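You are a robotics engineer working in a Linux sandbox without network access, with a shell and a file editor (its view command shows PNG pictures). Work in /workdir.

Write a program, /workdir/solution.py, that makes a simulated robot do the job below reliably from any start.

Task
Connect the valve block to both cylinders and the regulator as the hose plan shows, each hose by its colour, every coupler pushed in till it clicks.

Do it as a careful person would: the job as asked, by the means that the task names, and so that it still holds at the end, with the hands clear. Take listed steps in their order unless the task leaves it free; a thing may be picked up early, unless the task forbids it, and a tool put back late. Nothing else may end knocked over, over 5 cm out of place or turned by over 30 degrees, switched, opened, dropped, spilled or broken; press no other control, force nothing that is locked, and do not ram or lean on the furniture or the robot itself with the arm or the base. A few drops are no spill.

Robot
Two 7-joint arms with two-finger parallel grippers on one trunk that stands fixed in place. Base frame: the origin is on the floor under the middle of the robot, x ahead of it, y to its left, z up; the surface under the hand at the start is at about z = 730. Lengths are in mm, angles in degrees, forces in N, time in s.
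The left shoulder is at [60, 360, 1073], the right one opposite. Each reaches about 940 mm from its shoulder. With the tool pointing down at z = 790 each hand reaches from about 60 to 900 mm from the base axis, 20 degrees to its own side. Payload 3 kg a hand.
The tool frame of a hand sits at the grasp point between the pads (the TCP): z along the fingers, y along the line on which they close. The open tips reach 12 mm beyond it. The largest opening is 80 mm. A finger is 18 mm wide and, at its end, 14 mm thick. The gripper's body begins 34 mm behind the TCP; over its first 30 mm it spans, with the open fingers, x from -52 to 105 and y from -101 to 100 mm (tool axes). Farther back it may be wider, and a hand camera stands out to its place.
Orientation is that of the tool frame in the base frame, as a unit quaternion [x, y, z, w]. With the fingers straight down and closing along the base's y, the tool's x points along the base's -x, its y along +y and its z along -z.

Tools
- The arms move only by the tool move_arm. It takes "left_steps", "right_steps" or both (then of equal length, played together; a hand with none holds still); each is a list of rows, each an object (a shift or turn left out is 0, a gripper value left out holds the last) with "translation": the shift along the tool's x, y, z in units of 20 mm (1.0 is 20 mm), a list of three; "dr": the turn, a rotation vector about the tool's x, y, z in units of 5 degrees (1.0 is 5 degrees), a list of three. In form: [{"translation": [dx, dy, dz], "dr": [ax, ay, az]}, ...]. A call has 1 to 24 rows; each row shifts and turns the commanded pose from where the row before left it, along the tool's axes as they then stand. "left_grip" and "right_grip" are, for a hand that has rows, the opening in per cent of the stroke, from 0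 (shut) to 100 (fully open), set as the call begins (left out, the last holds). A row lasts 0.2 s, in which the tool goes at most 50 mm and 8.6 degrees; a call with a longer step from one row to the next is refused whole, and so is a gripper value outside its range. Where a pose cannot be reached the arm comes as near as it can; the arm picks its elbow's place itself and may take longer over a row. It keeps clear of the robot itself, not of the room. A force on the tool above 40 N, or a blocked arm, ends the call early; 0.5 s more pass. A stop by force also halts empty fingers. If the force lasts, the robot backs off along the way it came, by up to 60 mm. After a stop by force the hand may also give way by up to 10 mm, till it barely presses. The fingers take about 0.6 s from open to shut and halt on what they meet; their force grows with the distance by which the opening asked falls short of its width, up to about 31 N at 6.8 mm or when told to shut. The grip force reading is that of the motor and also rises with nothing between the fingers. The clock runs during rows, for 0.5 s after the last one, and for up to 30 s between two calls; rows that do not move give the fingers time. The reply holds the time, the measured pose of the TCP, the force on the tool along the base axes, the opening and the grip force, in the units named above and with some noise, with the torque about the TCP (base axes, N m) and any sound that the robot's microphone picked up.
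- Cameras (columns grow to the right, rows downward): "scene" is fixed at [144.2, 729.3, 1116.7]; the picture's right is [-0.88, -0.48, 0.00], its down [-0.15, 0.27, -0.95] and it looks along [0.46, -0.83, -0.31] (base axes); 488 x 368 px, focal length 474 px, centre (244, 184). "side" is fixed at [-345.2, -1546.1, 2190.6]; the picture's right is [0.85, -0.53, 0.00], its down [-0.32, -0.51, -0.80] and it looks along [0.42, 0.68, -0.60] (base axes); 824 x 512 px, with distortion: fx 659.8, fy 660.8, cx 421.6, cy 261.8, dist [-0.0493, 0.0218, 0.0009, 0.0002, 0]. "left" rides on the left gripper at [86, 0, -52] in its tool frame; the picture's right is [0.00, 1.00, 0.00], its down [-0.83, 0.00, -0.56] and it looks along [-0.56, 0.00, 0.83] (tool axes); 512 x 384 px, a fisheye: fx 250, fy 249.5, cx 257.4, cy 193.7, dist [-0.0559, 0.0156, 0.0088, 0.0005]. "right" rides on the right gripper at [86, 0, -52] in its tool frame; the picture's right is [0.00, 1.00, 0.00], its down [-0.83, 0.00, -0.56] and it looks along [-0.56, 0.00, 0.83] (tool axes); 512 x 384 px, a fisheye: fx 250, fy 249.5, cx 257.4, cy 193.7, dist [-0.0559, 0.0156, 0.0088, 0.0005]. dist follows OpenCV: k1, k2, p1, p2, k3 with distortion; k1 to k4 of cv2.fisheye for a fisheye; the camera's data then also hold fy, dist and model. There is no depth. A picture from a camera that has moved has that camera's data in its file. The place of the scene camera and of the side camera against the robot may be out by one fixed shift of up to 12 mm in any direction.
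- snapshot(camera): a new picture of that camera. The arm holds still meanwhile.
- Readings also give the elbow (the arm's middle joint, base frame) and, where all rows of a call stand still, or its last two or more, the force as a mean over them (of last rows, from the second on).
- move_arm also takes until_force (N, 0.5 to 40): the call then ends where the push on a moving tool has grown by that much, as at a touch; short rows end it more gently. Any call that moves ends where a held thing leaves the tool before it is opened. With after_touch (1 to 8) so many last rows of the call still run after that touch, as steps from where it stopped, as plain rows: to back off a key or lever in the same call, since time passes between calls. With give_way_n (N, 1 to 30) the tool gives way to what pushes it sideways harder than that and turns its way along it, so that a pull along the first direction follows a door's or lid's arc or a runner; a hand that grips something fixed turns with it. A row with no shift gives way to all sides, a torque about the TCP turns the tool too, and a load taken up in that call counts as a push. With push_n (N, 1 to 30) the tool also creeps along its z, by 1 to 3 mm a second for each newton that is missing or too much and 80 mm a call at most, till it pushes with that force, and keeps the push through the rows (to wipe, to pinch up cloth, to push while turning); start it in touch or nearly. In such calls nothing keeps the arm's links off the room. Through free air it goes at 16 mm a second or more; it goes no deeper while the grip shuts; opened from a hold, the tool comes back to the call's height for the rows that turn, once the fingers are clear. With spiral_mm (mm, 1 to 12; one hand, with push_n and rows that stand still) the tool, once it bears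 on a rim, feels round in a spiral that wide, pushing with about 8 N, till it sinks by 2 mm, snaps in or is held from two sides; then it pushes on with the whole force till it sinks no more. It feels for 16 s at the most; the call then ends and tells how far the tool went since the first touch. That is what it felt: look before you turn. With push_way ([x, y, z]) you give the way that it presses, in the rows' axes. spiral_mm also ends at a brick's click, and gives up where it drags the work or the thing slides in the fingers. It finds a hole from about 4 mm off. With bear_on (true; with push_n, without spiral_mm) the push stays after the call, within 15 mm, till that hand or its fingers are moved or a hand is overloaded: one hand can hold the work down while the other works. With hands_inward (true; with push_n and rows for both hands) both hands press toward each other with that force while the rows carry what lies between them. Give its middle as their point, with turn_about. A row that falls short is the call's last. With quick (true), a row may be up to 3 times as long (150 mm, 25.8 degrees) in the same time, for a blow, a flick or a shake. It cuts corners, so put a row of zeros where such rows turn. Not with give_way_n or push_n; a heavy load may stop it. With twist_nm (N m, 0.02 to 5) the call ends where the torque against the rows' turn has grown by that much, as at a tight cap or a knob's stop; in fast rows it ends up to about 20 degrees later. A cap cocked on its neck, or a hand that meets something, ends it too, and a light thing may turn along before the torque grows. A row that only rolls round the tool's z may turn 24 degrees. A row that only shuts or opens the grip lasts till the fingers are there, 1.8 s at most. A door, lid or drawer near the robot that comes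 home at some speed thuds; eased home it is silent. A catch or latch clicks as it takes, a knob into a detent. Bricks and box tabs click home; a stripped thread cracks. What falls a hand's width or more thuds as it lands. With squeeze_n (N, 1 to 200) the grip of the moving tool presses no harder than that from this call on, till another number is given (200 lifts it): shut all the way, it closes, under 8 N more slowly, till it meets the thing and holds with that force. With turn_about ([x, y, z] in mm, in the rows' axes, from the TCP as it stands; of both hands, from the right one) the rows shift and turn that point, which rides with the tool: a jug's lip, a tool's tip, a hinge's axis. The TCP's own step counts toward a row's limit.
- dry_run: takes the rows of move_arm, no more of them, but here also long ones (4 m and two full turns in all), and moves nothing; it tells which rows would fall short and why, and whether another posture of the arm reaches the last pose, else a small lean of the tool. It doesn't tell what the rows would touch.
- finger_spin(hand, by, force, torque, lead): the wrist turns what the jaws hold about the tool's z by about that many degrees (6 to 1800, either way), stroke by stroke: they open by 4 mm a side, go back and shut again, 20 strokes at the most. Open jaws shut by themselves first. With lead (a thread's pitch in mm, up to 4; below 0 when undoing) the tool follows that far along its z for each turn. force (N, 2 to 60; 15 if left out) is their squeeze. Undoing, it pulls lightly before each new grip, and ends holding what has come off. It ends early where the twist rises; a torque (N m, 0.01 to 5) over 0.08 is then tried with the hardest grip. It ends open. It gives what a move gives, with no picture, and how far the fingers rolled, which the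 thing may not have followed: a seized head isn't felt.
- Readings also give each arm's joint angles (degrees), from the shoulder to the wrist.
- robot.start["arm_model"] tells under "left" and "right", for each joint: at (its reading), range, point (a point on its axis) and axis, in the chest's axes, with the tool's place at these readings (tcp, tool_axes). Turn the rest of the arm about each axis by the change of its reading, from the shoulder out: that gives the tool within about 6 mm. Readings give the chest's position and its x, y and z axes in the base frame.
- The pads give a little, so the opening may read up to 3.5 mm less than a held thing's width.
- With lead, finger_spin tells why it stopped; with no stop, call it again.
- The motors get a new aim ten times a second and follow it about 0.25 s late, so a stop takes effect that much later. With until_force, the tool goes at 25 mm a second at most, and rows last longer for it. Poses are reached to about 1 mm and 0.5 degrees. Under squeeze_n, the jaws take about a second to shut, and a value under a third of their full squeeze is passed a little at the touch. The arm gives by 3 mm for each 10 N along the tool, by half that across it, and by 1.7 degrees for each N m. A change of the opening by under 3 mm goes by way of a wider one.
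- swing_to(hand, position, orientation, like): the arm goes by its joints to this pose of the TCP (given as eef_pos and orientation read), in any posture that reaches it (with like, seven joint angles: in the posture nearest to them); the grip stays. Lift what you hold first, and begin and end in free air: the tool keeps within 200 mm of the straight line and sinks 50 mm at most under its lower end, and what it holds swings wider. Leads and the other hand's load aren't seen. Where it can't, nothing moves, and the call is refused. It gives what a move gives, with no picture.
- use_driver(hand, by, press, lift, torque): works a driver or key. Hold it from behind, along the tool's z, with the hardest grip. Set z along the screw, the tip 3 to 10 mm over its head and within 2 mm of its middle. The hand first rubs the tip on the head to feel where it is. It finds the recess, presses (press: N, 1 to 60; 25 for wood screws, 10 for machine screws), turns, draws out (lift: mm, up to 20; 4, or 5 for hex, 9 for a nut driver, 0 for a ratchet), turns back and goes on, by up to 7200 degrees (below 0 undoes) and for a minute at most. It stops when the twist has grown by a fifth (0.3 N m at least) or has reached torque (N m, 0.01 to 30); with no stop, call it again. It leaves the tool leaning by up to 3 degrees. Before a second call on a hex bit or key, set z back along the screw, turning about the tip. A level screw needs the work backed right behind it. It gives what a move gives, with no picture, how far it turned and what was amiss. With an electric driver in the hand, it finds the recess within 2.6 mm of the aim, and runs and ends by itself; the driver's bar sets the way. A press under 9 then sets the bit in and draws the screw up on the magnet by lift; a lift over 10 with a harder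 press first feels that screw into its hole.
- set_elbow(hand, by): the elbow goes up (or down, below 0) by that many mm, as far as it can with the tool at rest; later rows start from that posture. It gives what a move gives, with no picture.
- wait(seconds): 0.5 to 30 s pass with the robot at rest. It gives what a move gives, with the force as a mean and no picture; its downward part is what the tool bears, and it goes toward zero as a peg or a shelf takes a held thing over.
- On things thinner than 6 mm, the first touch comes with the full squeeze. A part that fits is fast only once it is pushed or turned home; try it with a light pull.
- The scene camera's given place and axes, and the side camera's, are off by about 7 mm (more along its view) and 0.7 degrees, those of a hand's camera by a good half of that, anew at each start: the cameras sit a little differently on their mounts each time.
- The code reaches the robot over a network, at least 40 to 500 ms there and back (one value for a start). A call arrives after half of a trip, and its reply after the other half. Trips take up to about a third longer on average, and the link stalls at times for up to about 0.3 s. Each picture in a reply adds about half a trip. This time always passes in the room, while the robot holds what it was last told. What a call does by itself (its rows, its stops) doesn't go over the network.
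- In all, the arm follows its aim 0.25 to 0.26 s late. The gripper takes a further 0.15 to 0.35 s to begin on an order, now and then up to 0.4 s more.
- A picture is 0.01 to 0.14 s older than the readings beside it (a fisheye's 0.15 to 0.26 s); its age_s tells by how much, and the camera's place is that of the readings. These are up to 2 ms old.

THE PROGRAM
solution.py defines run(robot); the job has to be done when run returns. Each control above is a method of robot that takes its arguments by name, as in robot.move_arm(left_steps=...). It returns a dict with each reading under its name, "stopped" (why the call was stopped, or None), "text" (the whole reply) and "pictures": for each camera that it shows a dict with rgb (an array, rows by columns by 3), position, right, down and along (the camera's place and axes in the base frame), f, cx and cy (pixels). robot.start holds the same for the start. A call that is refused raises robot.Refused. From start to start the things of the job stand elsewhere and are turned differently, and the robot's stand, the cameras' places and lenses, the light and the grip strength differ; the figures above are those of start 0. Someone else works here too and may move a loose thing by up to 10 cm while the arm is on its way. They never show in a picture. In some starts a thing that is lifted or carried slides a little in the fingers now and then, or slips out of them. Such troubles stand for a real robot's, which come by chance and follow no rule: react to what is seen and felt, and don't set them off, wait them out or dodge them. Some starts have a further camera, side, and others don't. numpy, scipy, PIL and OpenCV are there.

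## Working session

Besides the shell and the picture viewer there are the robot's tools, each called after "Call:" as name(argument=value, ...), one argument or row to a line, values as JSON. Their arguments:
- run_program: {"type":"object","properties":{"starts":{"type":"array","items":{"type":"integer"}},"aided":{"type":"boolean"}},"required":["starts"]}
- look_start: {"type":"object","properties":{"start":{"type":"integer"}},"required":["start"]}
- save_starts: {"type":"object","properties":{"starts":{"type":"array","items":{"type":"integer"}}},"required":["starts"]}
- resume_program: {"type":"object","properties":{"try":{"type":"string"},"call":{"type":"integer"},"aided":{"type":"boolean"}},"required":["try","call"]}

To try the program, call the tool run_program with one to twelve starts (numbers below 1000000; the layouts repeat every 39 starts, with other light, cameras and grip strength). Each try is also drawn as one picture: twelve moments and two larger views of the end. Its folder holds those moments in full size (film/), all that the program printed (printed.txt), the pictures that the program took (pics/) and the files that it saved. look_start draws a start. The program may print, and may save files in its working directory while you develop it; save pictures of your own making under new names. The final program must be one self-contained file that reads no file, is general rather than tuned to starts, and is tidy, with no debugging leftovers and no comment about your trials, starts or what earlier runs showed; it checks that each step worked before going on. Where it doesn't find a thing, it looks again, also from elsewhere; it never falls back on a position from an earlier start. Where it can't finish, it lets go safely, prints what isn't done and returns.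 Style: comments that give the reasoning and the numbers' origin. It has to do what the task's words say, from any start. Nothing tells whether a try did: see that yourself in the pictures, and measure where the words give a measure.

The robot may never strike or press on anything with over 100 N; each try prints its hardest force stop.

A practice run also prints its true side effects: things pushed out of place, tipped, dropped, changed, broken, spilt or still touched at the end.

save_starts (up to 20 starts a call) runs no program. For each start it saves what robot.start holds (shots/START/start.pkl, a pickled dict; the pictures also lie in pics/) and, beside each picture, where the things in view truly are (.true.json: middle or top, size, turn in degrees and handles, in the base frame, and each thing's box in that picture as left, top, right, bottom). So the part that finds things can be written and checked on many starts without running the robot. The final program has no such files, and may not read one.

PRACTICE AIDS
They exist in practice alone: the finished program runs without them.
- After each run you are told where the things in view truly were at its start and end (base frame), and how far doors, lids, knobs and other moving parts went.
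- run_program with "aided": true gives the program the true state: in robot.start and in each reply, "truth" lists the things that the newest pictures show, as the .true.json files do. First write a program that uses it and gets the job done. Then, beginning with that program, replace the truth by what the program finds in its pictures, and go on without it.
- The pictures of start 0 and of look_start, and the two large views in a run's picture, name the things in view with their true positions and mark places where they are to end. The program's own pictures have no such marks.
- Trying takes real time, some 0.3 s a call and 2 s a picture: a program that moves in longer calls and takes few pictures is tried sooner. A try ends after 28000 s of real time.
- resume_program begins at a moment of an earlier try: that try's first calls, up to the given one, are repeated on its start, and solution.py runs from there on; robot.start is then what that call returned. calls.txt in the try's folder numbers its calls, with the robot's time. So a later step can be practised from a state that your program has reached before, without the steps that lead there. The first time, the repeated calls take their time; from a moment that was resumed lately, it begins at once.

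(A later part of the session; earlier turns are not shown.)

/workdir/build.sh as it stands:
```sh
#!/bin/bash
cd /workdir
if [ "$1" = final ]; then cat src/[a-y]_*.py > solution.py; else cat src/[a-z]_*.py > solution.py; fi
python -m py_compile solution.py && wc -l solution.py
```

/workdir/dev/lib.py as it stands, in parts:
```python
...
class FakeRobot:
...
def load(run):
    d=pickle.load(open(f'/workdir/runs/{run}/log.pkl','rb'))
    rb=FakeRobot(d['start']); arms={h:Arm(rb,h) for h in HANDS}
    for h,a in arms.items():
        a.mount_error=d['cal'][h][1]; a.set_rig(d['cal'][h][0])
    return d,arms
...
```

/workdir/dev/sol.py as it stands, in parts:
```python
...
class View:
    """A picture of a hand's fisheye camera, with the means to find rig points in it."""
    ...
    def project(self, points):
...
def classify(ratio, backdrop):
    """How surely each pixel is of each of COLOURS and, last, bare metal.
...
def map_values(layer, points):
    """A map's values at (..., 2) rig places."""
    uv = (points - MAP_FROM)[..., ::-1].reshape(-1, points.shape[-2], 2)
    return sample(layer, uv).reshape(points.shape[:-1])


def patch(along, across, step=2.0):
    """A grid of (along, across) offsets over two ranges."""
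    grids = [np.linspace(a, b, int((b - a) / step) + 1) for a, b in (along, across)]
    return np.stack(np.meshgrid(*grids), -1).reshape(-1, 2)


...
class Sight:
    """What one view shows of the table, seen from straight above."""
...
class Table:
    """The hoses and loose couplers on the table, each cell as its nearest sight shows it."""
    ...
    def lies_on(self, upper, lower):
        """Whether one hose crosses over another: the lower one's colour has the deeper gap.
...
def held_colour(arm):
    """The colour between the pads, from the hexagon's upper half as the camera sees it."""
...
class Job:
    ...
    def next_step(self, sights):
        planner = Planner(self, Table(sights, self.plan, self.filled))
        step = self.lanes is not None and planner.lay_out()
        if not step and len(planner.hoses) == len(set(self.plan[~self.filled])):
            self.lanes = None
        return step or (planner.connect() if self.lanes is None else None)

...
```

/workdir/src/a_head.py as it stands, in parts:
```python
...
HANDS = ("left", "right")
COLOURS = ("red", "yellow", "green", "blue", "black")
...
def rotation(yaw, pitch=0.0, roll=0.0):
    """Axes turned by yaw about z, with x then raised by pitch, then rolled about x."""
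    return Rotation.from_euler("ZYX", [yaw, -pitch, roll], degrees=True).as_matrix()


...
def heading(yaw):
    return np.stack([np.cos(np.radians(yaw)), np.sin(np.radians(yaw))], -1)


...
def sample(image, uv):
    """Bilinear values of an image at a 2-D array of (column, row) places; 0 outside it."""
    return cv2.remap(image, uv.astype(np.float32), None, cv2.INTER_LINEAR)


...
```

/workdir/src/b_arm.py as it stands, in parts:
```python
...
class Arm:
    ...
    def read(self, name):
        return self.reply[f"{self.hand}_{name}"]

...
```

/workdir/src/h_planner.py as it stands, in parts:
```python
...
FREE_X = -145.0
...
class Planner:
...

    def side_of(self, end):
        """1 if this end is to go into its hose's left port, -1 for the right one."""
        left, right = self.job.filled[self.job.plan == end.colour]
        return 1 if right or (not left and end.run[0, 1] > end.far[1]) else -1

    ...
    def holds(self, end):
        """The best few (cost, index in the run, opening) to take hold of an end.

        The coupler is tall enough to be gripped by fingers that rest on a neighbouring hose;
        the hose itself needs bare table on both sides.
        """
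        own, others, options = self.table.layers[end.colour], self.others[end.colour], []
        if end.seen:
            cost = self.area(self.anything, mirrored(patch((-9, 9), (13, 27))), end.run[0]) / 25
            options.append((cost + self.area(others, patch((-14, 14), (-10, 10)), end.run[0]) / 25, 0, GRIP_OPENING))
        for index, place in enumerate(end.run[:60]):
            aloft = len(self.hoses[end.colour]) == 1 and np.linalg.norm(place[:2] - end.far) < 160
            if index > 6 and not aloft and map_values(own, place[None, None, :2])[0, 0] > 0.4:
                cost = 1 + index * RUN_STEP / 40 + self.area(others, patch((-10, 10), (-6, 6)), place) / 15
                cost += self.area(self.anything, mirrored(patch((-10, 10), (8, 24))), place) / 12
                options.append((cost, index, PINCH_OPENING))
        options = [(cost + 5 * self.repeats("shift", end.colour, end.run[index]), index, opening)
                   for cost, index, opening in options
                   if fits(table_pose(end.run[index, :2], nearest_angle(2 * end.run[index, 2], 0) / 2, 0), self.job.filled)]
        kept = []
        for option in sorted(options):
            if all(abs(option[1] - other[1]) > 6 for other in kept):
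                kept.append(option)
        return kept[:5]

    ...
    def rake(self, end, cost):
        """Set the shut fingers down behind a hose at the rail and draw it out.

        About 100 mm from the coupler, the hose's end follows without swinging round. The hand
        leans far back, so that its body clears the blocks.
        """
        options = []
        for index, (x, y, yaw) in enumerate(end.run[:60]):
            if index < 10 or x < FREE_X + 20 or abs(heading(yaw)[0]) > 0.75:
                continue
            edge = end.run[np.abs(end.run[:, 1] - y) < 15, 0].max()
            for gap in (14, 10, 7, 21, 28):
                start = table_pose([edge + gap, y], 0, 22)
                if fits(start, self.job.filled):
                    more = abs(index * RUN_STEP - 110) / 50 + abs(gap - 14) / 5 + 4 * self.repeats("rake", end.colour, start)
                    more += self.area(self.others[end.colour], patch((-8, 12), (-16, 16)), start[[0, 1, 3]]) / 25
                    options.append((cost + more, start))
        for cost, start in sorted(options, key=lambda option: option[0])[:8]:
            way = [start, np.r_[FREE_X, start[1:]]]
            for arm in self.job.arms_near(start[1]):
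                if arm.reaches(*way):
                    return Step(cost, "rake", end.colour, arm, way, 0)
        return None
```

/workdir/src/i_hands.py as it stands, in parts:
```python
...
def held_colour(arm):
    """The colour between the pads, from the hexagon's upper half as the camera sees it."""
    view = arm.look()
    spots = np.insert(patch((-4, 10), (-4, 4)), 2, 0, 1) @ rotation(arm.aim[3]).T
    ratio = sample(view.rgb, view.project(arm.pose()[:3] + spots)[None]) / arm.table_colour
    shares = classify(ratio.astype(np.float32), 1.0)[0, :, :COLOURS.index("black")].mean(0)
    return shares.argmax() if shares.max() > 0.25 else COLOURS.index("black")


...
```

```bash
cd /workdir/dev; cat >> lib.py <<'EOF'
def view_of(arms,e):
    pic=dict(e['pic']); pic['rgb']=cv2.imdecode(pic['rgb'],1)[...,::-1] if pic['rgb'].ndim<3 else pic['rgb']
    return View(arms[e['hand']],pic)
def job_of(d,arms):
    job=Job(FakeRobot(d['start'])); job.arms=[arms[h] for h in HANDS]; job.plan=d['plan']; return job
def sights_of(d,arms,n):
    es=[e for e in d['log'] if e['n']==n and e['pose'][4]<-15]
    return [Sight(view_of(arms,e)) for e in es],es
EOF
cat > t26.py <<'EOF'
from lib import *
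import time
for run in ('012_start0','012_start1','012_start2','012_start3'):
    d,arms=load(run); job=job_of(d,arms)
    S,es=sights_of(d,arms,0)
    T=Table(S,job.plan,job.filled)
    print(run,[(COLOURS[u],COLOURS[l]) for u in T.hoses for l in T.hoses if u!=l and T.lies_on(u,l)])
    t=time.time(); s=job.next_step(S); print(s.kind,COLOURS[s.colour],s.arm.hand,round(s.cost,1),np.round(s.way).tolist(),round(time.time()-t,1))
    for n in (6,9,16,18):
        S,es=sights_of(d,arms,n)
        if not S: continue
        job.filled=es[0]['filled']; job.lanes=None
        t=time.time(); s=job.next_step(S)
        print('  ',n,s and (s.kind,COLOURS[s.colour],s.arm.hand,round(s.cost,1),np.round(s.way[0]).tolist(),np.round(s.way[-1]).tolist()),round(time.time()-t,1))
    for e in d['log']:
        if e['pose'][2]<90 and e['width']<20:
            a=arms[e['hand']]; v=view_of(arms,e); a.look=lambda:v; a.pose=lambda:e['pose']; a.aim=e['pose']
            print(COLOURS[held_colour(a)],end=' ')
    print()
    print(' '.join(l.split()[2] for l in open(f'/workdir/runs/{run}/printed.txt') if l[0].isdigit() and '[' in l))
EOF
python t26.py
```

```text
012_start0 [('blue', 'green'), ('black', 'red')]
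shift yellow left 1.4 [[-250.0, 298.0, 12.0, -90.0, 0.0, 0.0], [-251.0, 281.0, 98.0, -90.0, 0.0, 0.0], [-303.0, 283.0, 98.0, -85.0, 0.0, 0.0], [-356.0, 280.0, 98.0, -80.0, 0.0, 0.0], [-408.0, 270.0, 98.0, -74.0, 0.0, 0.0], [-413.0, 287.0, 12.0, -74.0, 0.0, 0.0]] 2.4
   6 ('shift', 'red', 'right', np.float64(12.1), [-192.0, -119.0, 12.0, 83.0, 0.0, 0.0], [-251.0, -76.0, 12.0, 75.0, 0.0, 0.0]) 2.3
   9 ('shift', 'green', 'left', np.float64(13.6), [-84.0, 209.0, 12.0, 34.0, 0.0, 0.0], [-238.0, 210.0, 12.0, 60.0, 0.0, 0.0]) 2.0
   16 ('rake', 'black', 'right', np.float32(13.1), [-59.0, -10.0, 15.0, 0.0, 22.0, 0.0], [-145.0, -10.0, 15.0, 0.0, 22.0, 0.0]) 1.6
   18 ('shift', 'black', 'right', np.float64(9.5), [-462.0, -150.0, 12.0, 38.0, 0.0, 0.0], [-193.0, -328.0, 12.0, 120.0, 0.0, 0.0]) 0.6
blue blue red yellow yellow green green red red black black 
blue blue red yellow yellow green green red red black black
012_start1 [('black', 'red'), ('black', 'blue')]
shift yellow left 2.7 [[-192.0, 307.0, 12.0, -92.0, 0.0, 0.0], [-193.0, 290.0, 98.0, -92.0, 0.0, 0.0], [-266.0, 291.0, 98.0, -84.0, 0.0, 0.0], [-338.0, 281.0, 98.0, -76.0, 0.0, 0.0], [-407.0, 260.0, 98.0, -68.0, 0.0, 0.0], [-414.0, 276.0, 12.0, -68.0, 0.0, 0.0]] 1.9
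   6 ('shift', 'blue', 'right', np.float64(25.8), [-157.0, -253.0, 12.0, 109.0, 0.0, 0.0], [-204.0, -313.0, 12.0, 105.0, 0.0, 0.0]) 1.3
   9 ('shift', 'blue', 'left', np.float64(26.4), [-156.0, 20.0, 12.0, -95.0, 0.0, 0.0], [-277.0, -42.0, 12.0, -75.0, 0.0, 0.0]) 1.6
   16 ('rake', 'blue', 'right', np.float32(12.0), [-74.0, -377.0, 15.0, 0.0, 22.0, 0.0], [-145.0, -377.0, 15.0, 0.0, 22.0, 0.0]) 1.6
   18 ('shift', 'blue', 'right', np.float64(15.4), [-159.0, -337.0, 12.0, 119.0, 0.0, 0.0], [-320.0, -343.0, 12.0, -60.0, 0.0, 0.0]) 1.5
red yellow black black blue blue black blue green green 
red yellow yellow black blue red black blue green green
012_start2 [('red', 'yellow'), ('red', 'black'), ('blue', 'green')]
shift red left 1.4 [[-195.0, 282.0, 12.0, -84.0, 0.0, 0.0], [-198.0, 265.0, 98.0, -84.0, 0.0, 0.0], [-266.0, 277.0, 98.0, -81.0, 0.0, 0.0], [-337.0, 279.0, 98.0, -78.0, 0.0, 0.0], [-408.0, 271.0, 98.0, -75.0, 0.0, 0.0], [-413.0, 287.0, 12.0, -75.0, 0.0, 0.0]] 2.9
   6 ('shift', 'green', 'right', np.float64(8.2), [-146.0, -96.0, 12.0, 107.0, 0.0, 0.0], [-349.0, -23.0, 12.0, 60.0, 0.0, 0.0]) 2.4
   9 ('shift', 'red', 'right', np.float64(7.3), [-252.0, -212.0, 12.0, 76.0, 0.0, 0.0], [-333.0, -170.0, 12.0, 60.0, 0.0, 0.0]) 1.4
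   16 ('shift', 'black', 'right', np.float64(8.7), [-159.0, -352.0, 12.0, 126.0, 0.0, 0.0], [-198.0, -330.0, 12.0, 105.0, 0.0, 0.0]) 0.7
   18 ('plug', 'black', 'right', np.float32(0.0), [-191.0, -389.0, 14.0, -67.0, 15.0, 0.0], [-20.0, -290.0, 52.0, 0.0, 15.0, 0.0]) 0.3
blue blue green green red black red red yellow yellow black black 
blue blue green green red red red red yellow yellow black black
012_start3 [('green', 'red'), ('green', 'blue'), ('green', 'black')]
shift yellow right 1.7 [[-206.0, -394.0, 12.0, 90.0, 0.0, 0.0], [-207.0, -377.0, 98.0, 90.0, 0.0, 0.0], [-274.0, -380.0, 98.0, 84.0, 0.0, 0.0], [-342.0, -374.0, 98.0, 77.0, 0.0, 0.0], [-408.0, -358.0, 98.0, 71.0, 0.0, 0.0], [-413.0, -374.0, 12.0, 71.0, 0.0, 0.0]] 2.7
   6 ('shift', 'red', 'left', np.float64(14.7), [-172.0, 49.0, 12.0, -94.0, 0.0, 0.0], [-182.0, 62.0, 12.0, -105.0, 0.0, 0.0]) 1.5
   9 ('shift', 'green', 'right', np.float64(12.0), [-128.0, -64.0, 12.0, 82.0, 0.0, 0.0], [-263.0, -99.0, 12.0, 63.0, 0.0, 0.0]) 1.4
   16 ('shift', 'green', 'left', np.float64(17.2), [-192.0, 238.0, 12.0, 32.0, 0.0, 0.0], [-318.0, 253.0, 12.0, -123.0, 0.0, 0.0]) 0.9
blue blue yellow yellow red black black black green green 
blue blue yellow yellow red red black black green green
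```

```bash
cd /workdir/dev; cat > t27.py <<'EOF'
from lib import *
for along,z,w in (((-30,-20),-4,3),((-36,-28),-5,2),((-8,-4),-2,5),((-6,-4),-1,4)):
  res=[]
  for run in ('012_start0','012_start1','012_start2','012_start3'):
    d,arms=load(run)
    cols=[COLOURS.index(l.split()[2]) for l in open(f'/workdir/runs/{run}/printed.txt') if l[0].isdigit() and '[' in l]
    k=0
    for i,e in enumerate(d['log']):
        if e['pose'][2]<90 and e['width']<20:
            a=arms[e['hand']]; Sight(view_of(arms,d['log'][i-1])); v=view_of(arms,e)
            spots=np.insert(patch(along,(-w,w),1),2,z,1)
            ratio = sample(v.rgb, v.project(e['pose'][:3] + spots)[None]) / a.table_colour
            sh=classify(ratio.astype(np.float32), 1.0)[0,:,:4].mean(0)
            c=cols[k]; k+=1
            res.append((c,sh[c] if c<4 else 1,np.delete(sh,c).max() if c<4 else sh.max()))
  res=np.array(res); print(along,z,'own lowest',np.sort(res[:,1])[:5].round(2),'other highest',np.sort(res[:,2])[-4:].round(2))
EOF
python t27.py
```

```text
Traceback (most recent call last):
  File "/workdir/dev/t27.py", line 12, in <module>
    ratio = sample(v.rgb, v.project(e['pose'][:3] + spots)[None]) / a.table_colour
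            ~~~~~~~~~~~~~~~~~~~~~~~~~~~~~~~~~~~~~~~~~~~~~~~~~~~~~~^~~~~~~~~~~~~~~~
TypeError: unsupported operand type(s) for /: 'float' and 'NoneType'
```

```bash
cd /workdir/dev; sed -i "s/Sight(view_of(arms,d\['log'\]\[i-1\]))/Sight(view_of(arms,[x for x in d['log'][:i] if x['hand']==e['hand']][-1]))/" t27.py; python t27.py
```

```text
(-30, -20) -4 own lowest [0.56 0.58 0.59 0.62 0.62] other highest [0.09 0.13 0.16 0.18]
(-36, -28) -5 own lowest [0.38 0.41 0.56 0.6  0.6 ] other highest [0.   0.01 0.01 0.01]
(-8, -4) -2 own lowest [0.09 0.17 0.28 0.3  0.38] other highest [0.01 0.02 0.02 0.13]
(-6, -4) -1 own lowest [0.   0.   0.07 0.11 0.21] other highest [0.   0.01 0.02 0.15]
```

```bash
cd /workdir; python - <<'EOF'
p='/workdir/src/i_hands.py'; s=open(p).read()
s=s.replace('''    """The colour between the pads, from the hexagon's upper half as the camera sees it."""''','''    """The colour of the hose just behind the held coupler, which itself is in the shade."""''')
s=s.replace("np.insert(patch((-4, 10), (-4, 4)), 2, 0, 1) @ rotation(arm.aim[3]).T","np.insert(patch((-33, -24), (-3, 3), 1), 2, -4.5, 1)").replace("shares.max() > 0.25","shares.max() > 0.2")
open(p,'w').write(s)
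p='/workdir/src/h_planner.py'; s=open(p).read()
s=s.replace('''    def side_of(self, end):''','''    def lies_bare(self, end, index):
        """Whether the hose shows at a point of its run, and is down on the table there."""
        point = end.run[index, :2]
        aloft = len(self.hoses[end.colour]) == 1 and np.linalg.norm(point - end.far) < 160
        return not aloft and map_values(self.table.layers[end.colour], point[None, None])[0, 0] > 0.4

    def side_of(self, end):''')
s=s.replace('''            aloft = len(self.hoses[end.colour]) == 1 and np.linalg.norm(place[:2] - end.far) < 160
            if index > 6 and not aloft and map_values(own, place[None, None, :2])[0, 0] > 0.4:''','''            if index > 6 and self.lies_bare(end, index):''')
s=s.replace("own, others, options = self.table.layers[end.colour], self.others[end.colour], []","others, options = self.others[end.colour], []")
s=s.replace("if index < 10 or x < FREE_X + 20 or abs(heading(yaw)[0]) > 0.75:","if index < 10 or min(x, end.run[0, 0]) < FREE_X + 20 or abs(heading(yaw)[0]) > 0.75 or not self.lies_bare(end, index):")
open(p,'w').write(s)
EOF
./build.sh
```

```text
1266 solution.py
```

Call:
run_program(
  starts=[1,3,10,28,31,33],
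  aided=true,
)

```text
start 1: the program ran to its end; ended at 2872 s after 1248 calls; force stops 0; side effects: none; picture: runs/014_start1/film.png
truly, at the start (base frame, mm): red air hose middle [555.0, 71.0, 734.0]; red coupler middle [551.0, 328.0, 737.0], turned 5.0 degrees; red coupler middle [525.0, -183.0, 737.0], turned 168.0 degrees; yellow air hose middle [503.0, 81.0, 734.0]; yellow coupler middle [517.0, 338.0, 737.0], turned -3.0 degrees; yellow coupler middle [489.0, -176.0, 737.0], turned 177.0 degrees; green air hose middle [645.0, 13.0, 734.0]; green coupler middle [640.0, 271.0, 737.0], turned 1.0 degrees; green coupler middle [651.0, -244.0, 737.0], turned -179.0 degrees; black air hose middle [582.0, -104.0, 737.0]; black coupler middle [536.0, 148.0, 737.0], turned 18.0 degrees; black coupler middle [597.0, -360.0, 737.0], turned -179.0 degrees; blue air hose middle [588.0, -35.0, 737.0]; blue coupler middle [573.0, 223.0, 737.0], turned 4.0 degrees; blue coupler middle [605.0, -291.0, 737.0], turned -175.0 degrees; hose plan middle [880.0, -2.0, 898.0], turned -91.0 degrees
truly, at the end (base frame, mm): red air hose middle [567.0, 176.0, 754.0]; red coupler middle [698.0, 221.0, 775.0], turned -90.0 degrees; red coupler middle [698.0, 111.0, 775.0], turned -90.0 degrees; yellow air hose middle [571.0, -33.0, 758.0]; yellow coupler middle [698.0, 71.0, 775.0], turned -90.0 degrees; yellow coupler middle [698.0, -139.0, 775.0], turned -90.0 degrees; green air hose middle [588.0, 189.0, 751.0]; green coupler middle [699.0, 341.0, 775.0], turned -89.0 degrees; green coupler middle [698.0, 31.0, 775.0], turned -90.0 degrees; black air hose middle [577.0, -135.0, 757.0]; black coupler middle [698.0, -9.0, 775.0], turned 88.0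 degrees; black coupler middle [698.0, -259.0, 775.0], turned 91.0 degrees; blue air hose middle [508.0, -157.0, 746.0]; blue coupler middle [698.0, -49.0, 775.0], turned 90.0 degrees; blue coupler middle [485.0, -371.0, 738.0], turned 24.0 degrees; steel rest block middle [270.0, -770.0, 772.0], turned -90.0 degrees
0sy shift yellow: the arm was stopped
1sy 2sk 3sk 4sk 5sk 6sb 7sb 8sr 9sr 10sb 11rg 12sg 13sg 14pg+[0,0,0] 15pg+[-1,0,1] 16pr+[-1,0,0] 17sr 18sr 19sr 20sr 21pr+[0,0,0] 22pb+[1,-1,1] 23pk+[-1,0,0] 24sk 25pk+[3,0,-1] 26py+[0,-1,1] 27py+[0,-1,0] Not finished, as no loose coupler can be found or freed. Ports without a hose: AIR.

start 3: the program ran to its end; ended at 2133 s after 968 calls; force stops 1, the hardest at 40 N; side effects: none; picture: runs/014_start3/film.png
truly, at the start (base frame, mm): red air hose middle [557.0, -17.0, 734.0]; red coupler middle [558.0, 241.0, 737.0], turned 0.0 degrees; red coupler middle [555.0, -274.0, 737.0], turned 180.0 degrees; yellow air hose middle [492.0, -155.0, 734.0]; yellow coupler middle [468.0, 101.0, 737.0], turned 7.0 degrees; yellow coupler middle [505.0, -412.0, 737.0], turned -179.0 degrees; green air hose middle [612.0, 51.0, 736.0]; green coupler middle [652.0, 303.0, 737.0], turned -4.0 degrees; green coupler middle [507.0, -177.0, 743.0], turned 142.0 degrees; black air hose middle [514.0, -28.0, 734.0]; black coupler middle [504.0, 229.0, 737.0], turned 3.0 degrees; black coupler middle [523.0, -286.0, 737.0], turned -176.0 degrees; blue air hose middle [604.0, -86.0, 734.0]; blue coupler middle [577.0, 169.0, 737.0], turned 6.0 degrees; blue coupler middle [632.0, -342.0, 737.0], turned -176.0 degrees; hose plan middle [883.0, -73.0, 898.0], turned -90.0 degrees
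truly, at the end (base frame, mm): red air hose middle [567.0, 124.0, 752.0]; red coupler middle [698.0, 171.0, 775.0], turned -90.0 degrees; red coupler middle [698.0, 61.0, 775.0], turned -90.0 degrees; yellow air hose middle [572.0, -77.0, 755.0]; yellow coupler middle [698.0, 21.0, 775.0], turned -90.0 degrees; yellow coupler middle [698.0, -189.0, 775.0], turned -90.0 degrees; green air hose middle [586.0, 139.0, 759.0]; green coupler middle [698.0, 291.0, 775.0], turned -90.0 degrees; green coupler middle [698.0, -19.0, 775.0], turned -90.0 degrees; black air hose middle [577.0, -179.0, 751.0]; black coupler middle [698.0, -59.0, 775.0], turned -90.0 degrees; black coupler middle [698.0, -309.0, 775.0], turned -90.0 degrees; blue air hose middle [592.0, -259.0, 752.0]; blue coupler middle [698.0, -99.0, 775.0], turned -90.0 degrees; blue coupler middle [699.0, -424.0, 775.0], turned -90.0 degrees; steel rest block middle [270.0, -820.0, 772.0], turned -90.0 degrees
shift yellow: the arm was stopped
0sy 1sy 2rg 3sg 4sg shift black: something lies under the fingers
5sk 6sk 7sk 8sr 9sr 10sb 11sb 12pb+[1,0,0] 13pb+[0,0,0] 14pr+[0,0,0] 15pr+[0,0,1] 16pk+[0,0,0] 17sk 18pk+[1,0,0] 19pg+[-1,0,2] 20pg+[-1,0,0] 21py+[-1,0,0] 22py+[0,0,0]

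start 10: the program ran to its end; ended at 2798 s after 1274 calls; force stops 0; side effects: none; picture: runs/014_start10/film.png
truly, at the start (base frame, mm): red air hose middle [630.0, 32.0, 734.0]; red coupler middle [573.0, 283.0, 737.0], turned 10.0 degrees; red coupler middle [696.0, -216.0, 742.0], turned -165.0 degrees; yellow air hose middle [472.0, -164.0, 734.0]; yellow coupler middle [436.0, 91.0, 737.0], turned 8.0 degrees; yellow coupler middle [508.0, -419.0, 737.0], turned -172.0 degrees; green air hose middle [679.0, -106.0, 734.0]; green coupler middle [616.0, 140.0, 737.0], turned 21.0 degrees; green coupler middle [665.0, -354.0, 737.0], turned 163.0 degrees; black air hose middle [613.0, -159.0, 735.0]; black coupler middle [694.0, 86.0, 738.0], turned -18.0 degrees; black coupler middle [546.0, -408.0, 737.0], turned 169.0 degrees; blue air hose middle [608.0, -63.0, 744.0]; blue coupler middle [643.0, 180.0, 740.0], turned -42.0 degrees; blue coupler middle [689.0, -295.0, 744.0], turned -143.0 degrees; hose plan middle [886.0, -14.0, 898.0], turned -95.0 degrees
truly, at the end (base frame, mm): red air hose middle [567.0, 110.0, 757.0]; red coupler middle [698.0, 171.0, 775.0], turned 90.0 degrees; red coupler middle [698.0, 61.0, 775.0], turned 90.0 degrees; yellow air hose middle [571.0, -79.0, 761.0]; yellow coupler middle [698.0, 21.0, 775.0], turned -90.0 degrees; yellow coupler middle [698.0, -189.0, 775.0], turned -90.0 degrees; green air hose middle [589.0, 138.0, 751.0]; green coupler middle [699.0, 291.0, 775.0], turned -90.0 degrees; green coupler middle [698.0, -19.0, 775.0], turned -89.0 degrees; black air hose middle [576.0, -181.0, 753.0]; black coupler middle [698.0, -59.0, 775.0], turned -91.0 degrees; black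 coupler middle [698.0, -309.0, 775.0], turned -87.0 degrees; blue air hose middle [462.0, -151.0, 748.0]; blue coupler middle [698.0, -99.0, 775.0], turned 99.0 degrees; blue coupler middle [290.0, -318.0, 738.0], turned 154.0 degrees; steel rest block middle [270.0, -820.0, 772.0], turned -90.0 degrees
shift yellow: the arm was stopped
0sy 1sy 2rb 3sb shift blue: the fingers didn't close on it alone
4sb shift blue: the fingers didn't close on it alone
5sb 6sb 7sk 8sk 9sr 10sr 11sr 12rg 13sg 14sg 15sg 16pg+[1,2,0] 17sg 18pg+[0,-1,0] 19pr+[-1,2,-1] 20pr+[2,2,0] 21pk+[2,-1,0] 22sk 23pk+[0,-1,-1] 24pbNO[-1,-1,-3]+[0,-1,0] 25py+[-2,1,0] 26sy 27sy 28py+[1,0,0] Not finished, as no loose coupler can be found or freed. Ports without a hose: AIR.

start 28: the program did not end by itself; ended at 1965 s after 907 calls; force stops 1, the hardest at 40 N; side effects: none; picture: runs/014_start28/film.png
truly, at the start (base frame, mm): red air hose middle [546.0, 37.0, 734.0]; red coupler middle [498.0, 284.0, 737.0], turned 2.0 degrees; red coupler middle [668.0, -185.0, 742.0], turned -138.0 degrees; yellow air hose middle [454.0, -30.0, 734.0]; yellow coupler middle [487.0, 225.0, 737.0], turned -7.0 degrees; yellow coupler middle [422.0, -286.0, 737.0], turned 173.0 degrees; green air hose middle [655.0, -60.0, 734.0]; green coupler middle [681.0, 196.0, 737.0], turned -10.0 degrees; green coupler middle [635.0, -317.0, 737.0], turned 175.0 degrees; black air hose middle [512.0, -152.0, 735.0]; black coupler middle [559.0, 90.0, 738.0], turned -26.0 degrees; black coupler middle [558.0, -399.0, 737.0], turned -161.0 degrees; blue air hose middle [680.0, -143.0, 734.0]; blue coupler middle [710.0, 113.0, 737.0], turned -6.0 degrees; blue coupler middle [661.0,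 -400.0, 737.0], turned 178.0 degrees
truly, at the end (base frame, mm): red air hose middle [567.0, 127.0, 754.0]; red coupler middle [699.0, 171.0, 775.0], turned -90.0 degrees; red coupler middle [698.0, 61.0, 775.0], turned -90.0 degrees; yellow air hose middle [306.0, 4.0, 734.0]; yellow coupler middle [299.0, 261.0, 737.0], turned 3.0 degrees; yellow coupler middle [304.0, -254.0, 737.0], turned 179.0 degrees; green air hose middle [589.0, 139.0, 751.0]; green coupler middle [699.0, 291.0, 775.0], turned -90.0 degrees; green coupler middle [699.0, -19.0, 775.0], turned -90.0 degrees; black air hose middle [493.0, -180.0, 744.0]; black coupler middle [698.0, -59.0, 775.0], turned -90.0 degrees; black coupler middle [345.0, -385.0, 737.0], turned 154.0 degrees; blue air hose middle [592.0, -259.0, 752.0]; blue coupler middle [698.0, -99.0, 775.0], turned -90.0 degrees; blue coupler middle [698.0, -424.0, 775.0], turned -90.0 degrees
0sy 1sy 2sk 3sk 4sr 5sr 6rg 7sg 8sg 9rb shift blue: the way down is blocked
10sb 11sb 12sb 13pb+[-1,0,2] 14pb+[-1,0,0] 15pg+[-3,2,0] 16pg+[4,2,1] 17pr+[1,0,0] 18pr+[2,2,0] 19pk+[2,0,2] shift black: the way down is blocked
20sk

start 31: the program ran to its end; ended at 2808 s after 1330 calls; force stops 0; side effects: none; picture: runs/014_start31/film.png
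truly, at the start (base frame, mm): red air hose middle [598.0, -20.0, 734.0]; red coupler middle [603.0, 238.0, 737.0], turned -1.0 degrees; red coupler middle [593.0, -277.0, 737.0], turned 179.0 degrees; yellow air hose middle [484.0, -147.0, 734.0]; yellow coupler middle [469.0, 110.0, 737.0], turned 3.0 degrees; yellow coupler middle [499.0, -404.0, 737.0], turned -177.0 degrees; green air hose middle [680.0, -57.0, 735.0]; green coupler middle [675.0, 197.0, 737.0], turned -5.0 degrees; green coupler middle [747.0, -302.0, 739.0], turned -155.0 degrees; black air hose middle [658.0, -276.0, 736.0]; black coupler middle [716.0, -25.0, 738.0], turned -12.0 degrees; black coupler middle [610.0, -529.0, 737.0], turned 172.0 degrees; blue air hose middle [734.0, -39.0, 733.0]; blue coupler middle [740.0, 218.0, 737.0], turned -1.0 degrees; blue coupler middle [726.0, -297.0, 738.0], turned 178.0 degrees
truly, at the end (base frame, mm): red air hose middle [617.0, 25.0, 754.0]; red coupler middle [748.0, 71.0, 775.0], turned -90.0 degrees; red coupler middle [748.0, -39.0, 775.0], turned -90.0 degrees; yellow air hose middle [622.0, -178.0, 753.0]; yellow coupler middle [748.0, -79.0, 775.0], turned -90.0 degrees; yellow coupler middle [748.0, -289.0, 775.0], turned -90.0 degrees; green air hose middle [638.0, 39.0, 751.0]; green coupler middle [748.0, 191.0, 775.0], turned -90.0 degrees; green coupler middle [748.0, -119.0, 775.0], turned -90.0 degrees; black air hose middle [626.0, -281.0, 753.0]; black coupler middle [748.0, -159.0, 775.0], turned -91.0 degrees; black coupler middle [748.0, -409.0, 775.0], turned -89.0 degrees; blue air hose middle [642.0, -359.0, 753.0]; blue coupler middle [748.0, -199.0, 775.0], turned -90.0 degrees; blue coupler middle [748.0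, -524.0, 775.0], turned -91.0 degrees
0sy 1sy 2sr 3sr 4sk 5sk 6sg 7sg 8sg 9sg 10sb 11sb 12pb+[1,1,0] 13sb 14pb+[-1,1,0] 15pg+[0,0,0] 16pg+[0,1,0] 17pk+[-1,1,1] 18sk 19sk 20sk 21sk 22sk 23sk 24sk 25pr+[0,0,0] 26pr+[1,1,0] 27sk 28pk+[2,1,0] 29py+[-1,0,0] 30sy 31py+[2,1,0]

start 33: the program ran to its end; ended at 2185 s after 980 calls; force stops 0; side effects: none; picture: runs/014_start33/film.png
truly, at the start (base frame, mm): red air hose middle [676.0, 81.0, 739.0]; red coupler middle [620.0, 332.0, 737.0], turned -166.0 degrees; red coupler middle [702.0, -175.0, 738.0], turned -3.0 degrees; yellow air hose middle [480.0, -157.0, 734.0]; yellow coupler middle [426.0, 94.0, 737.0], turned 10.0 degrees; yellow coupler middle [540.0, -407.0, 737.0], turned -168.0 degrees; green air hose middle [669.0, -121.0, 738.0]; green coupler middle [701.0, 134.0, 738.0], turned 3.0 degrees; green coupler middle [628.0, -376.0, 737.0], turned 173.0 degrees; black air hose middle [491.0, -122.0, 735.0]; black coupler middle [515.0, 134.0, 737.0], turned -5.0 degrees; black coupler middle [460.0, -378.0, 737.0], turned 171.0 degrees; blue air hose middle [681.0, -69.0, 737.0]; blue coupler middle [672.0, 189.0, 739.0], turned 171.0 degrees; blue coupler middle [699.0, -326.0, 737.0], turned 3.0 degrees; hose plan middle [906.0, -105.0, 898.0], turned -89.0 degrees
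truly, at the end (base frame, mm): red air hose middle [567.0, 113.0, 756.0]; red coupler middle [698.0, 171.0, 775.0], turned 89.0 degrees; red coupler middle [698.0, 61.0, 775.0], turned 90.0 degrees; yellow air hose middle [572.0, -77.0, 755.0]; yellow coupler middle [698.0, 21.0, 775.0], turned -90.0 degrees; yellow coupler middle [698.0, -189.0, 775.0], turned -90.0 degrees; green air hose middle [587.0, 134.0, 763.0]; green coupler middle [699.0, 291.0, 775.0], turned 90.0 degrees; green coupler middle [698.0, -19.0, 775.0], turned 90.0 degrees; black air hose middle [577.0, -179.0, 755.0]; black coupler middle [698.0, -59.0, 775.0], turned -90.0 degrees; black coupler middle [698.0, -309.0, 775.0], turned -90.0 degrees; blue air hose middle [593.0, -263.0, 756.0]; blue coupler middle [698.0, -99.0, 775.0], turned 89.0 degrees; blue coupler middle [698.0, -424.0, 775.0], turned 89.0 degrees; steel rest block middle [270.0, -820.0, 772.0], turned -90.0 degrees
0sk shift black: the arm was stopped
1sk 2sy 3sy 4rg 5sg 6sg 7sg 8sg 9sb 10sb 11sr 12pr+[-2,0,0] 13pr+[0,0,0] 14pb+[2,1,1] 15pb+[-2,0,0] 16pg+[-2,1,0] 17pg+[1,1,-1] 18py+[0,0,1] 19py+[1,0,1] 20pk+[-1,1,0] 21sk 22pk+[2,0,0]
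```

```bash
cd /workdir; ls; ls runs | tail -20; wc -l src/*.py
```

```text
__pycache__
build.sh
dev
old
pics
runs
shots
solution.py
src
start0
view
010_start39
010_start44
010_start48
010_start53
010_start59
010_start61
010_start66
010_start73
011_start44
012_start0
012_start1
012_start2
012_start3
013_start0
014_start1
014_start10
014_start28
014_start3
014_start31
014_start33
   95 src/a_head.py
  185 src/b_arm.py
   46 src/c_view.py
   75 src/d_rig.py
   29 src/e_colour.py
   32 src/f_plan.py
  168 src/g_table.py
  269 src/h_planner.py
  146 src/i_hands.py
  151 src/j_job.py
   70 src/z_debug.py
 1266 total
```

```bash
cd /workdir; cat src/a_head.py src/b_arm.py src/c_view.py
```

```text
"""Connect the air hoses of a pneumatic rig as its hose plan shows.

The hands' cameras find the row of ports, calibrate themselves on it and read the plan.
Then one loop runs until all ten ports are filled: look at the table, choose one step, look
at its site from close by, do it. A step plugs a coupler, or first makes one free to be
gripped, by raking its hose away from the rail or by shifting it to a clear place.

Lengths are in mm, angles in degrees, forces in N. Nearly all geometry is in the rig frame:
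its origin is on the table under the middle valve port, x runs into the ports, y to the
left, z up. A tool pose is (x, y, z, yaw, lean, roll): all angles 0 is fingers down with
the camera on the robot's side, and lean tips the fingers forward.
"""
from dataclasses import dataclass
from itertools import islice, product

import cv2
import numpy as np
from scipy import ndimage
from scipy.optimize import least_squares
from scipy.spatial.transform import Rotation

HANDS = ("left", "right")
COLOURS = ("red", "yellow", "green", "blue", "black")

# The rig's build, measured in rectified close-ups of it.
TABLE_Z = 730.0
PORT_NAMES = ("CLAMP OUT", "CLAMP IN", "1", "2", "3", "4", "P", "FEED OUT", "FEED IN", "AIR")
PORT_Y = np.array([310.0, 190, 80, 40, 0, -40, -80, -170, -290, -405])
PORT_Z = 45.0
PORTS = np.stack([0 * PORT_Y, PORT_Y, 0 * PORT_Y + PORT_Z], -1)
RING_RADII = (5.3, 9.6)
# Solid parts as (x of the front, y from, y to, top); all behind a front counts as solid.
RIG_BOXES = np.array([
    [10, -465, 405, 21],      # rail
    [0, 170, 330, 71],        # CLAMP cylinder
    [0, -110, 110, 81],       # valve block
    [0, -310, -150, 71],      # FEED cylinder
    [0, -435, -375, 96],      # regulator
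    [18, -375, 170, 55],      # piston rods
    [25, -70, 70, 105],       # solenoids with their buttons
    [20, -425, -385, 125],    # the regulator's knob
    [70, -500, 500, 345],     # wherever the plan may stand
], float)

# A coupler along its axis, from the middle of its coloured hexagon (15 across flats).
BODY_END, TIP_END, FERRULE_END = 13.0, 26.0, -23.0
LYING_Z = 7.5
# A hose is 6 thick. Its run is a row of points from one coupler's middle to the other's.
RUN_STEP, RUN_POINTS = 5.0, 103
SPAN = RUN_STEP * (RUN_POINTS - 1)


class Unfinished(Exception):
    """The job cannot go on."""


class Setback(Exception):
    """A step didn't work out; the job goes on from a new look at the table."""


def rotation(yaw, pitch=0.0, roll=0.0):
    """Axes turned by yaw about z, with x then raised by pitch, then rolled about x."""
    return Rotation.from_euler("ZYX", [yaw, -pitch, roll], degrees=True).as_matrix()


FINGERS_DOWN = np.diag([-1.0, 1.0, -1.0])


def tool_axes(pose):
    return rotation(*pose[3:]) @ FINGERS_DOWN


def tool_pose(point, yaw=0.0, lean=0.0):
    return np.array([*point, yaw, lean, 0.0])


def shifted(pose, x=0.0, y=0.0, z=0.0):
    return pose + [x, y, z, 0, 0, 0]


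def heading(yaw):
    return np.stack([np.cos(np.radians(yaw)), np.sin(np.radians(yaw))], -1)


def nearest_angle(angle, near):
    return near + (angle - near + 180) % 360 - 180


def sample(image, uv):
    """Bilinear values of an image at a 2-D array of (column, row) places; 0 outside it."""
    return cv2.remap(image, uv.astype(np.float32), None, cv2.INTER_LINEAR)


def ramp(value, zero, one):
    return np.clip((value - zero) / (one - zero), 0, 1)


# ---------------------------------------------------------------------------- arms

class Kinematics:
    """The arm's joints, for telling beforehand whether a pose is in reach."""

    def __init__(self, model, start):
        chest, chest_axes = np.array(start["chest position"]), np.array(start["chest axes"]).T
        self.at = np.radians(model["at"])
        self.limits = np.radians(model["range"])
        self.points = chest + np.array(model["point"]) @ chest_axes.T
        self.axes = np.array(model["axis"]) @ chest_axes.T
        self.tcp = chest + chest_axes @ model["tcp"]
        self.tool = chest_axes @ np.array(model["tool_axes"]).T

    def forward(self, joints):
        """The tool's place and axes in the base frame, and the Jacobian."""
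        turns = Rotation.from_rotvec(self.axes * (joints - self.at)[:, None]).as_matrix()
        axes, points, total, shift = [], [], np.eye(3), np.zeros(3)
        for axis, point, turn in zip(self.axes, self.points, turns):
            axes.append(total @ axis)
            points.append(total @ point + shift)
            shift = shift + total @ (point - turn @ point)
            total = total @ turn
        tcp = total @ self.tcp + shift
        return tcp, total @ self.tool, np.hstack([np.cross(axes, tcp - points), axes]).T

    def solve(self, way, swivel):
        """Joints at the end of a way of (place, axes) from the start; None if out of reach.

        The third joint, which swings the elbow outward, is led to `swivel`.
        """
        joints, free = self.at.copy(), [0, 1, 3, 4, 5, 6]
        scale = np.array([1, 1, 1, 300, 300, 300])      # a radian counts as 300 mm
        for count, (place, axes) in enumerate(way + way[-1:] * 6, 1):
            joints[2] = np.radians(swivel) * min(count / len(way), 1)
            tcp, tool, jacobian = self.forward(joints)
            miss = scale * np.r_[place - tcp, Rotation.from_matrix(axes @ tool.T).as_rotvec()]
            jacobian = scale[:, None] * jacobian[:, free]
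            step = np.linalg.solve(jacobian.T @ jacobian + 100 * np.eye(6), jacobian.T @ miss)
            joints[free] += np.clip(step, -0.5, 0.5)
        # The elbow keeps a good bend, as a stretched arm places poorly.
        spare = np.radians([3, 3, 3, 32, 3, 3, 3]), np.radians(3)
        inside = (joints > self.limits[:, 0] + spare[0]) & (joints < self.limits[:, 1] - spare[1])
        return joints if np.linalg.norm(miss) < 1 and inside.all() else None


class Arm:
    """One arm with its gripper and camera, moved by poses in the rig frame."""

    STROKE = 80.0
    CAMERA_PLACE = np.array([86.4, 0.0, -51.8])

    def __init__(self, robot, hand):
        self.robot, self.hand, self.reply = robot, hand, robot.start
        self.side = 1 if hand == "left" else -1
        self.kinematics = Kinematics(robot.start["arm_model"][hand], robot.start)
        picture = robot.start["pictures"][hand]
        place, axes = self.base_pose()
        self.camera_axes = axes.T @ picture_axes(picture)
        # The TCP reading and the camera's given place disagree by a steady millimetre or so.
        self.offset = picture["position"] - (place + axes @ self.CAMERA_PLACE)
        self.mount_error = np.zeros(6)      # the camera's true seat: shift, rotation vector
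        self.table_colour = None
        self.sounds = ""
        self.aim = np.zeros(6)
        self.set_rig(np.array([0.0, 0.0, TABLE_Z, 0.0]))

    def set_rig(self, rig):
        """Place the rig frame: (x, y, z, yaw) in the base frame, as this arm sees it."""
        self.rig, self.rig_axes, self.reach = rig, rotation(rig[3]), {}
        self.aim = self.pose()

    def listen(self, reply):
        self.sounds += "".join(line for line in reply["text"].splitlines() if line.startswith("heard"))
        return reply

    def read(self, name):
        return self.reply[f"{self.hand}_{name}"]

    def base_pose(self):
        return np.array(self.read("eef_pos")), Rotation.from_quat(self.read("orientation")).as_matrix()

    def to_base(self, pose):
        return self.rig[:3] + self.rig_axes @ pose[:3], self.rig_axes @ tool_axes(pose)

    def pose(self):
        """The measured pose, its yaw counted on from the commanded one."""
        place, axes = self.base_pose()
        turn = Rotation.from_matrix(self.rig_axes.T @ axes @ FINGERS_DOWN)
        yaw, dip, roll = turn.as_euler("ZYX", degrees=True)
        return np.r_[(place - self.rig[:3]) @ self.rig_axes, nearest_angle(yaw, self.aim[3]), -dip, roll]

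    def force(self):
        return np.array(self.reply.get(f"{self.hand}_mean force", self.read("force"))) @ self.rig_axes

    def width(self):
        return self.read("gripper_width")

    def joints_for(self, pose):
        start = tool_pose((self.kinematics.tcp - self.rig[:3]) @ self.rig_axes)
        way = [self.to_base(step) for step in np.linspace(start, pose, 7)[1:]]
        for swivel in (0, -45):     # an elbow swung outward lets the hand turn farther outward
            joints = self.kinematics.solve(way, swivel)
            if joints is not None:
                return joints
        return None

    def reaches(self, *poses):
        grain = np.array([20, 20, 20, 5, 5, 5])     # poses this near each other share an answer
        for pose in poses:
            key = tuple(np.round(pose / grain))
            if key not in self.reach:
                across = -self.side * self.to_base(pose)[0][1]      # the other hand waits over there
                self.reach[key] = across < 330 and self.joints_for(pose) is not None
            if not self.reach[key]:
                return False
        return True

    def call(self, rows, opening=None, **options):
        if opening is not None:
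            options[f"{self.hand}_grip"] = min(100 * opening / self.STROKE, 100)
        self.reply = self.listen(self.robot.move_arm(**{f"{self.hand}_steps": rows}, **options))
        return self.reply

    def still(self, rows=1, **options):
        return self.call([{"translation": [0, 0, 0]}] * rows, **options)

    def travel(self, *poses, step=40.0, rest=0, **options):
        """Go through the poses by at most `step` mm a row; False if stopped or fallen short."""
        way = [self.aim]
        for pose in poses:
            change = pose - way[-1]
            count = max(np.linalg.norm(change[:3]) / step, np.abs(change[3:]).sum() / 8.0, 1)
            way.extend(np.linspace(way[-1], pose, int(np.ceil(count)) + 1)[1:])
        way += way[-1:] * rest
        for first in range(0, len(way) - 1, 24):
            part, rows = way[first:first + 25], []
            for before, after in zip(part, part[1:]):
                axes = tool_axes(before)
                turn = Rotation.from_matrix(axes.T @ tool_axes(after)).as_rotvec(degrees=True)
                rows.append({"translation": ((after - before)[:3] @ axes / 20).tolist(),
                             "dr": (turn / 5).tolist()})
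            reply = self.call(rows, **options)
            self.aim = part[-1]
            if reply["stopped"] or "out of reach" in reply["text"]:
                self.aim = self.pose()      # the robot has given up the rest of the way
                return False
        return True

    def go(self, *poses, **options):
        """Travel in free air, and make up for it if the commanded pose has drifted."""
        if not self.travel(*poses, **options):
            return False
        miss = np.abs(self.pose() - self.aim)
        if miss[:3].max() > 4 or miss[3:].max() > 1.2:
            self.aim = self.pose()
            return self.travel(poses[-1], step=10)
        return True

    def settle(self, pose):
        """Trim the commanded pose, as joint friction leaves the tool up to 3 mm off."""
        for _ in range(2):
            miss = (pose - self.pose())[:3]
            if np.linalg.norm(miss) < 1.0:
                break
            self.travel(shifted(self.aim, *(0.7 * miss)))

    def look(self):
        return View(self, self.listen(self.robot.snapshot(camera=self.hand))["pictures"][self.hand])

    def reset_posture(self):
        """The elbow wanders over many moves, into postures that cost the wrist its range."""
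        joints = self.joints_for(self.aim)
        if joints is None or abs(self.read("joint angles")[2]) < 20:
            return
        place, axes = self.to_base(self.aim)
        try:
            self.reply = self.robot.swing_to(
                hand=self.hand, position=place.tolist(), like=np.degrees(joints).tolist(),
                orientation=Rotation.from_matrix(axes).as_quat().tolist())
        except self.robot.Refused:
            return
        self.aim = self.pose()


# ---------------------------------------------------------------------------- pictures

def picture_axes(picture):
    axes = np.array([picture["right"], picture["down"], picture["along"]]).T
    return Rotation.from_matrix(axes).as_matrix()


class View:
    """A picture of a hand's fisheye camera, with the means to find rig points in it."""

    FINGER_ROW = 252        # the fingers and the gripper's body fill the rows below
    LENS_RADIUS = 248       # beyond this the picture is black

    def __init__(self, arm, picture):
        self.arm, self.picture = arm, picture
        self.rgb = picture["rgb"].astype(np.float32)
        self.focal = np.array([picture["f"], picture["fy"]])
        self.middle = np.array([picture["cx"], picture["cy"]])
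        self.base_axes = picture_axes(picture)
        self.place_camera(arm.rig, arm.mount_error)

    def place_camera(self, rig, mount_error):
        rig_axes = rotation(rig[3])
        place = self.picture["position"] - self.arm.offset + self.base_axes @ mount_error[:3]
        twist = Rotation.from_rotvec(mount_error[3:], degrees=True).as_matrix()
        self.place = (place - rig[:3]) @ rig_axes
        self.axes = rig_axes.T @ self.base_axes @ twist

    def project(self, points):
        local = (points - self.place) @ self.axes
        across = np.hypot(local[..., 0], local[..., 1]) + 1e-9
        angle = np.arctan2(across, local[..., 2])
        k1, k2, k3, k4 = self.picture["dist"]
        square = angle * angle
        radius = angle * (1 + square * (k1 + square * (k2 + square * (k3 + square * k4))))
        return self.middle + self.focal * local[..., :2] * (radius / across)[..., None]

    def shows(self, uv):
        """Whether these pixels are in the picture and clear of the gripper."""
        return ((uv[..., 1] > 1) & (uv[..., 1] < self.FINGER_ROW)
                & (np.linalg.norm(uv - self.middle, axis=-1) < self.LENS_RADIUS))

    def blueness(self):
        return np.log((self.rgb[..., 2] + 8) / (self.rgb[..., 0] + 8))
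```

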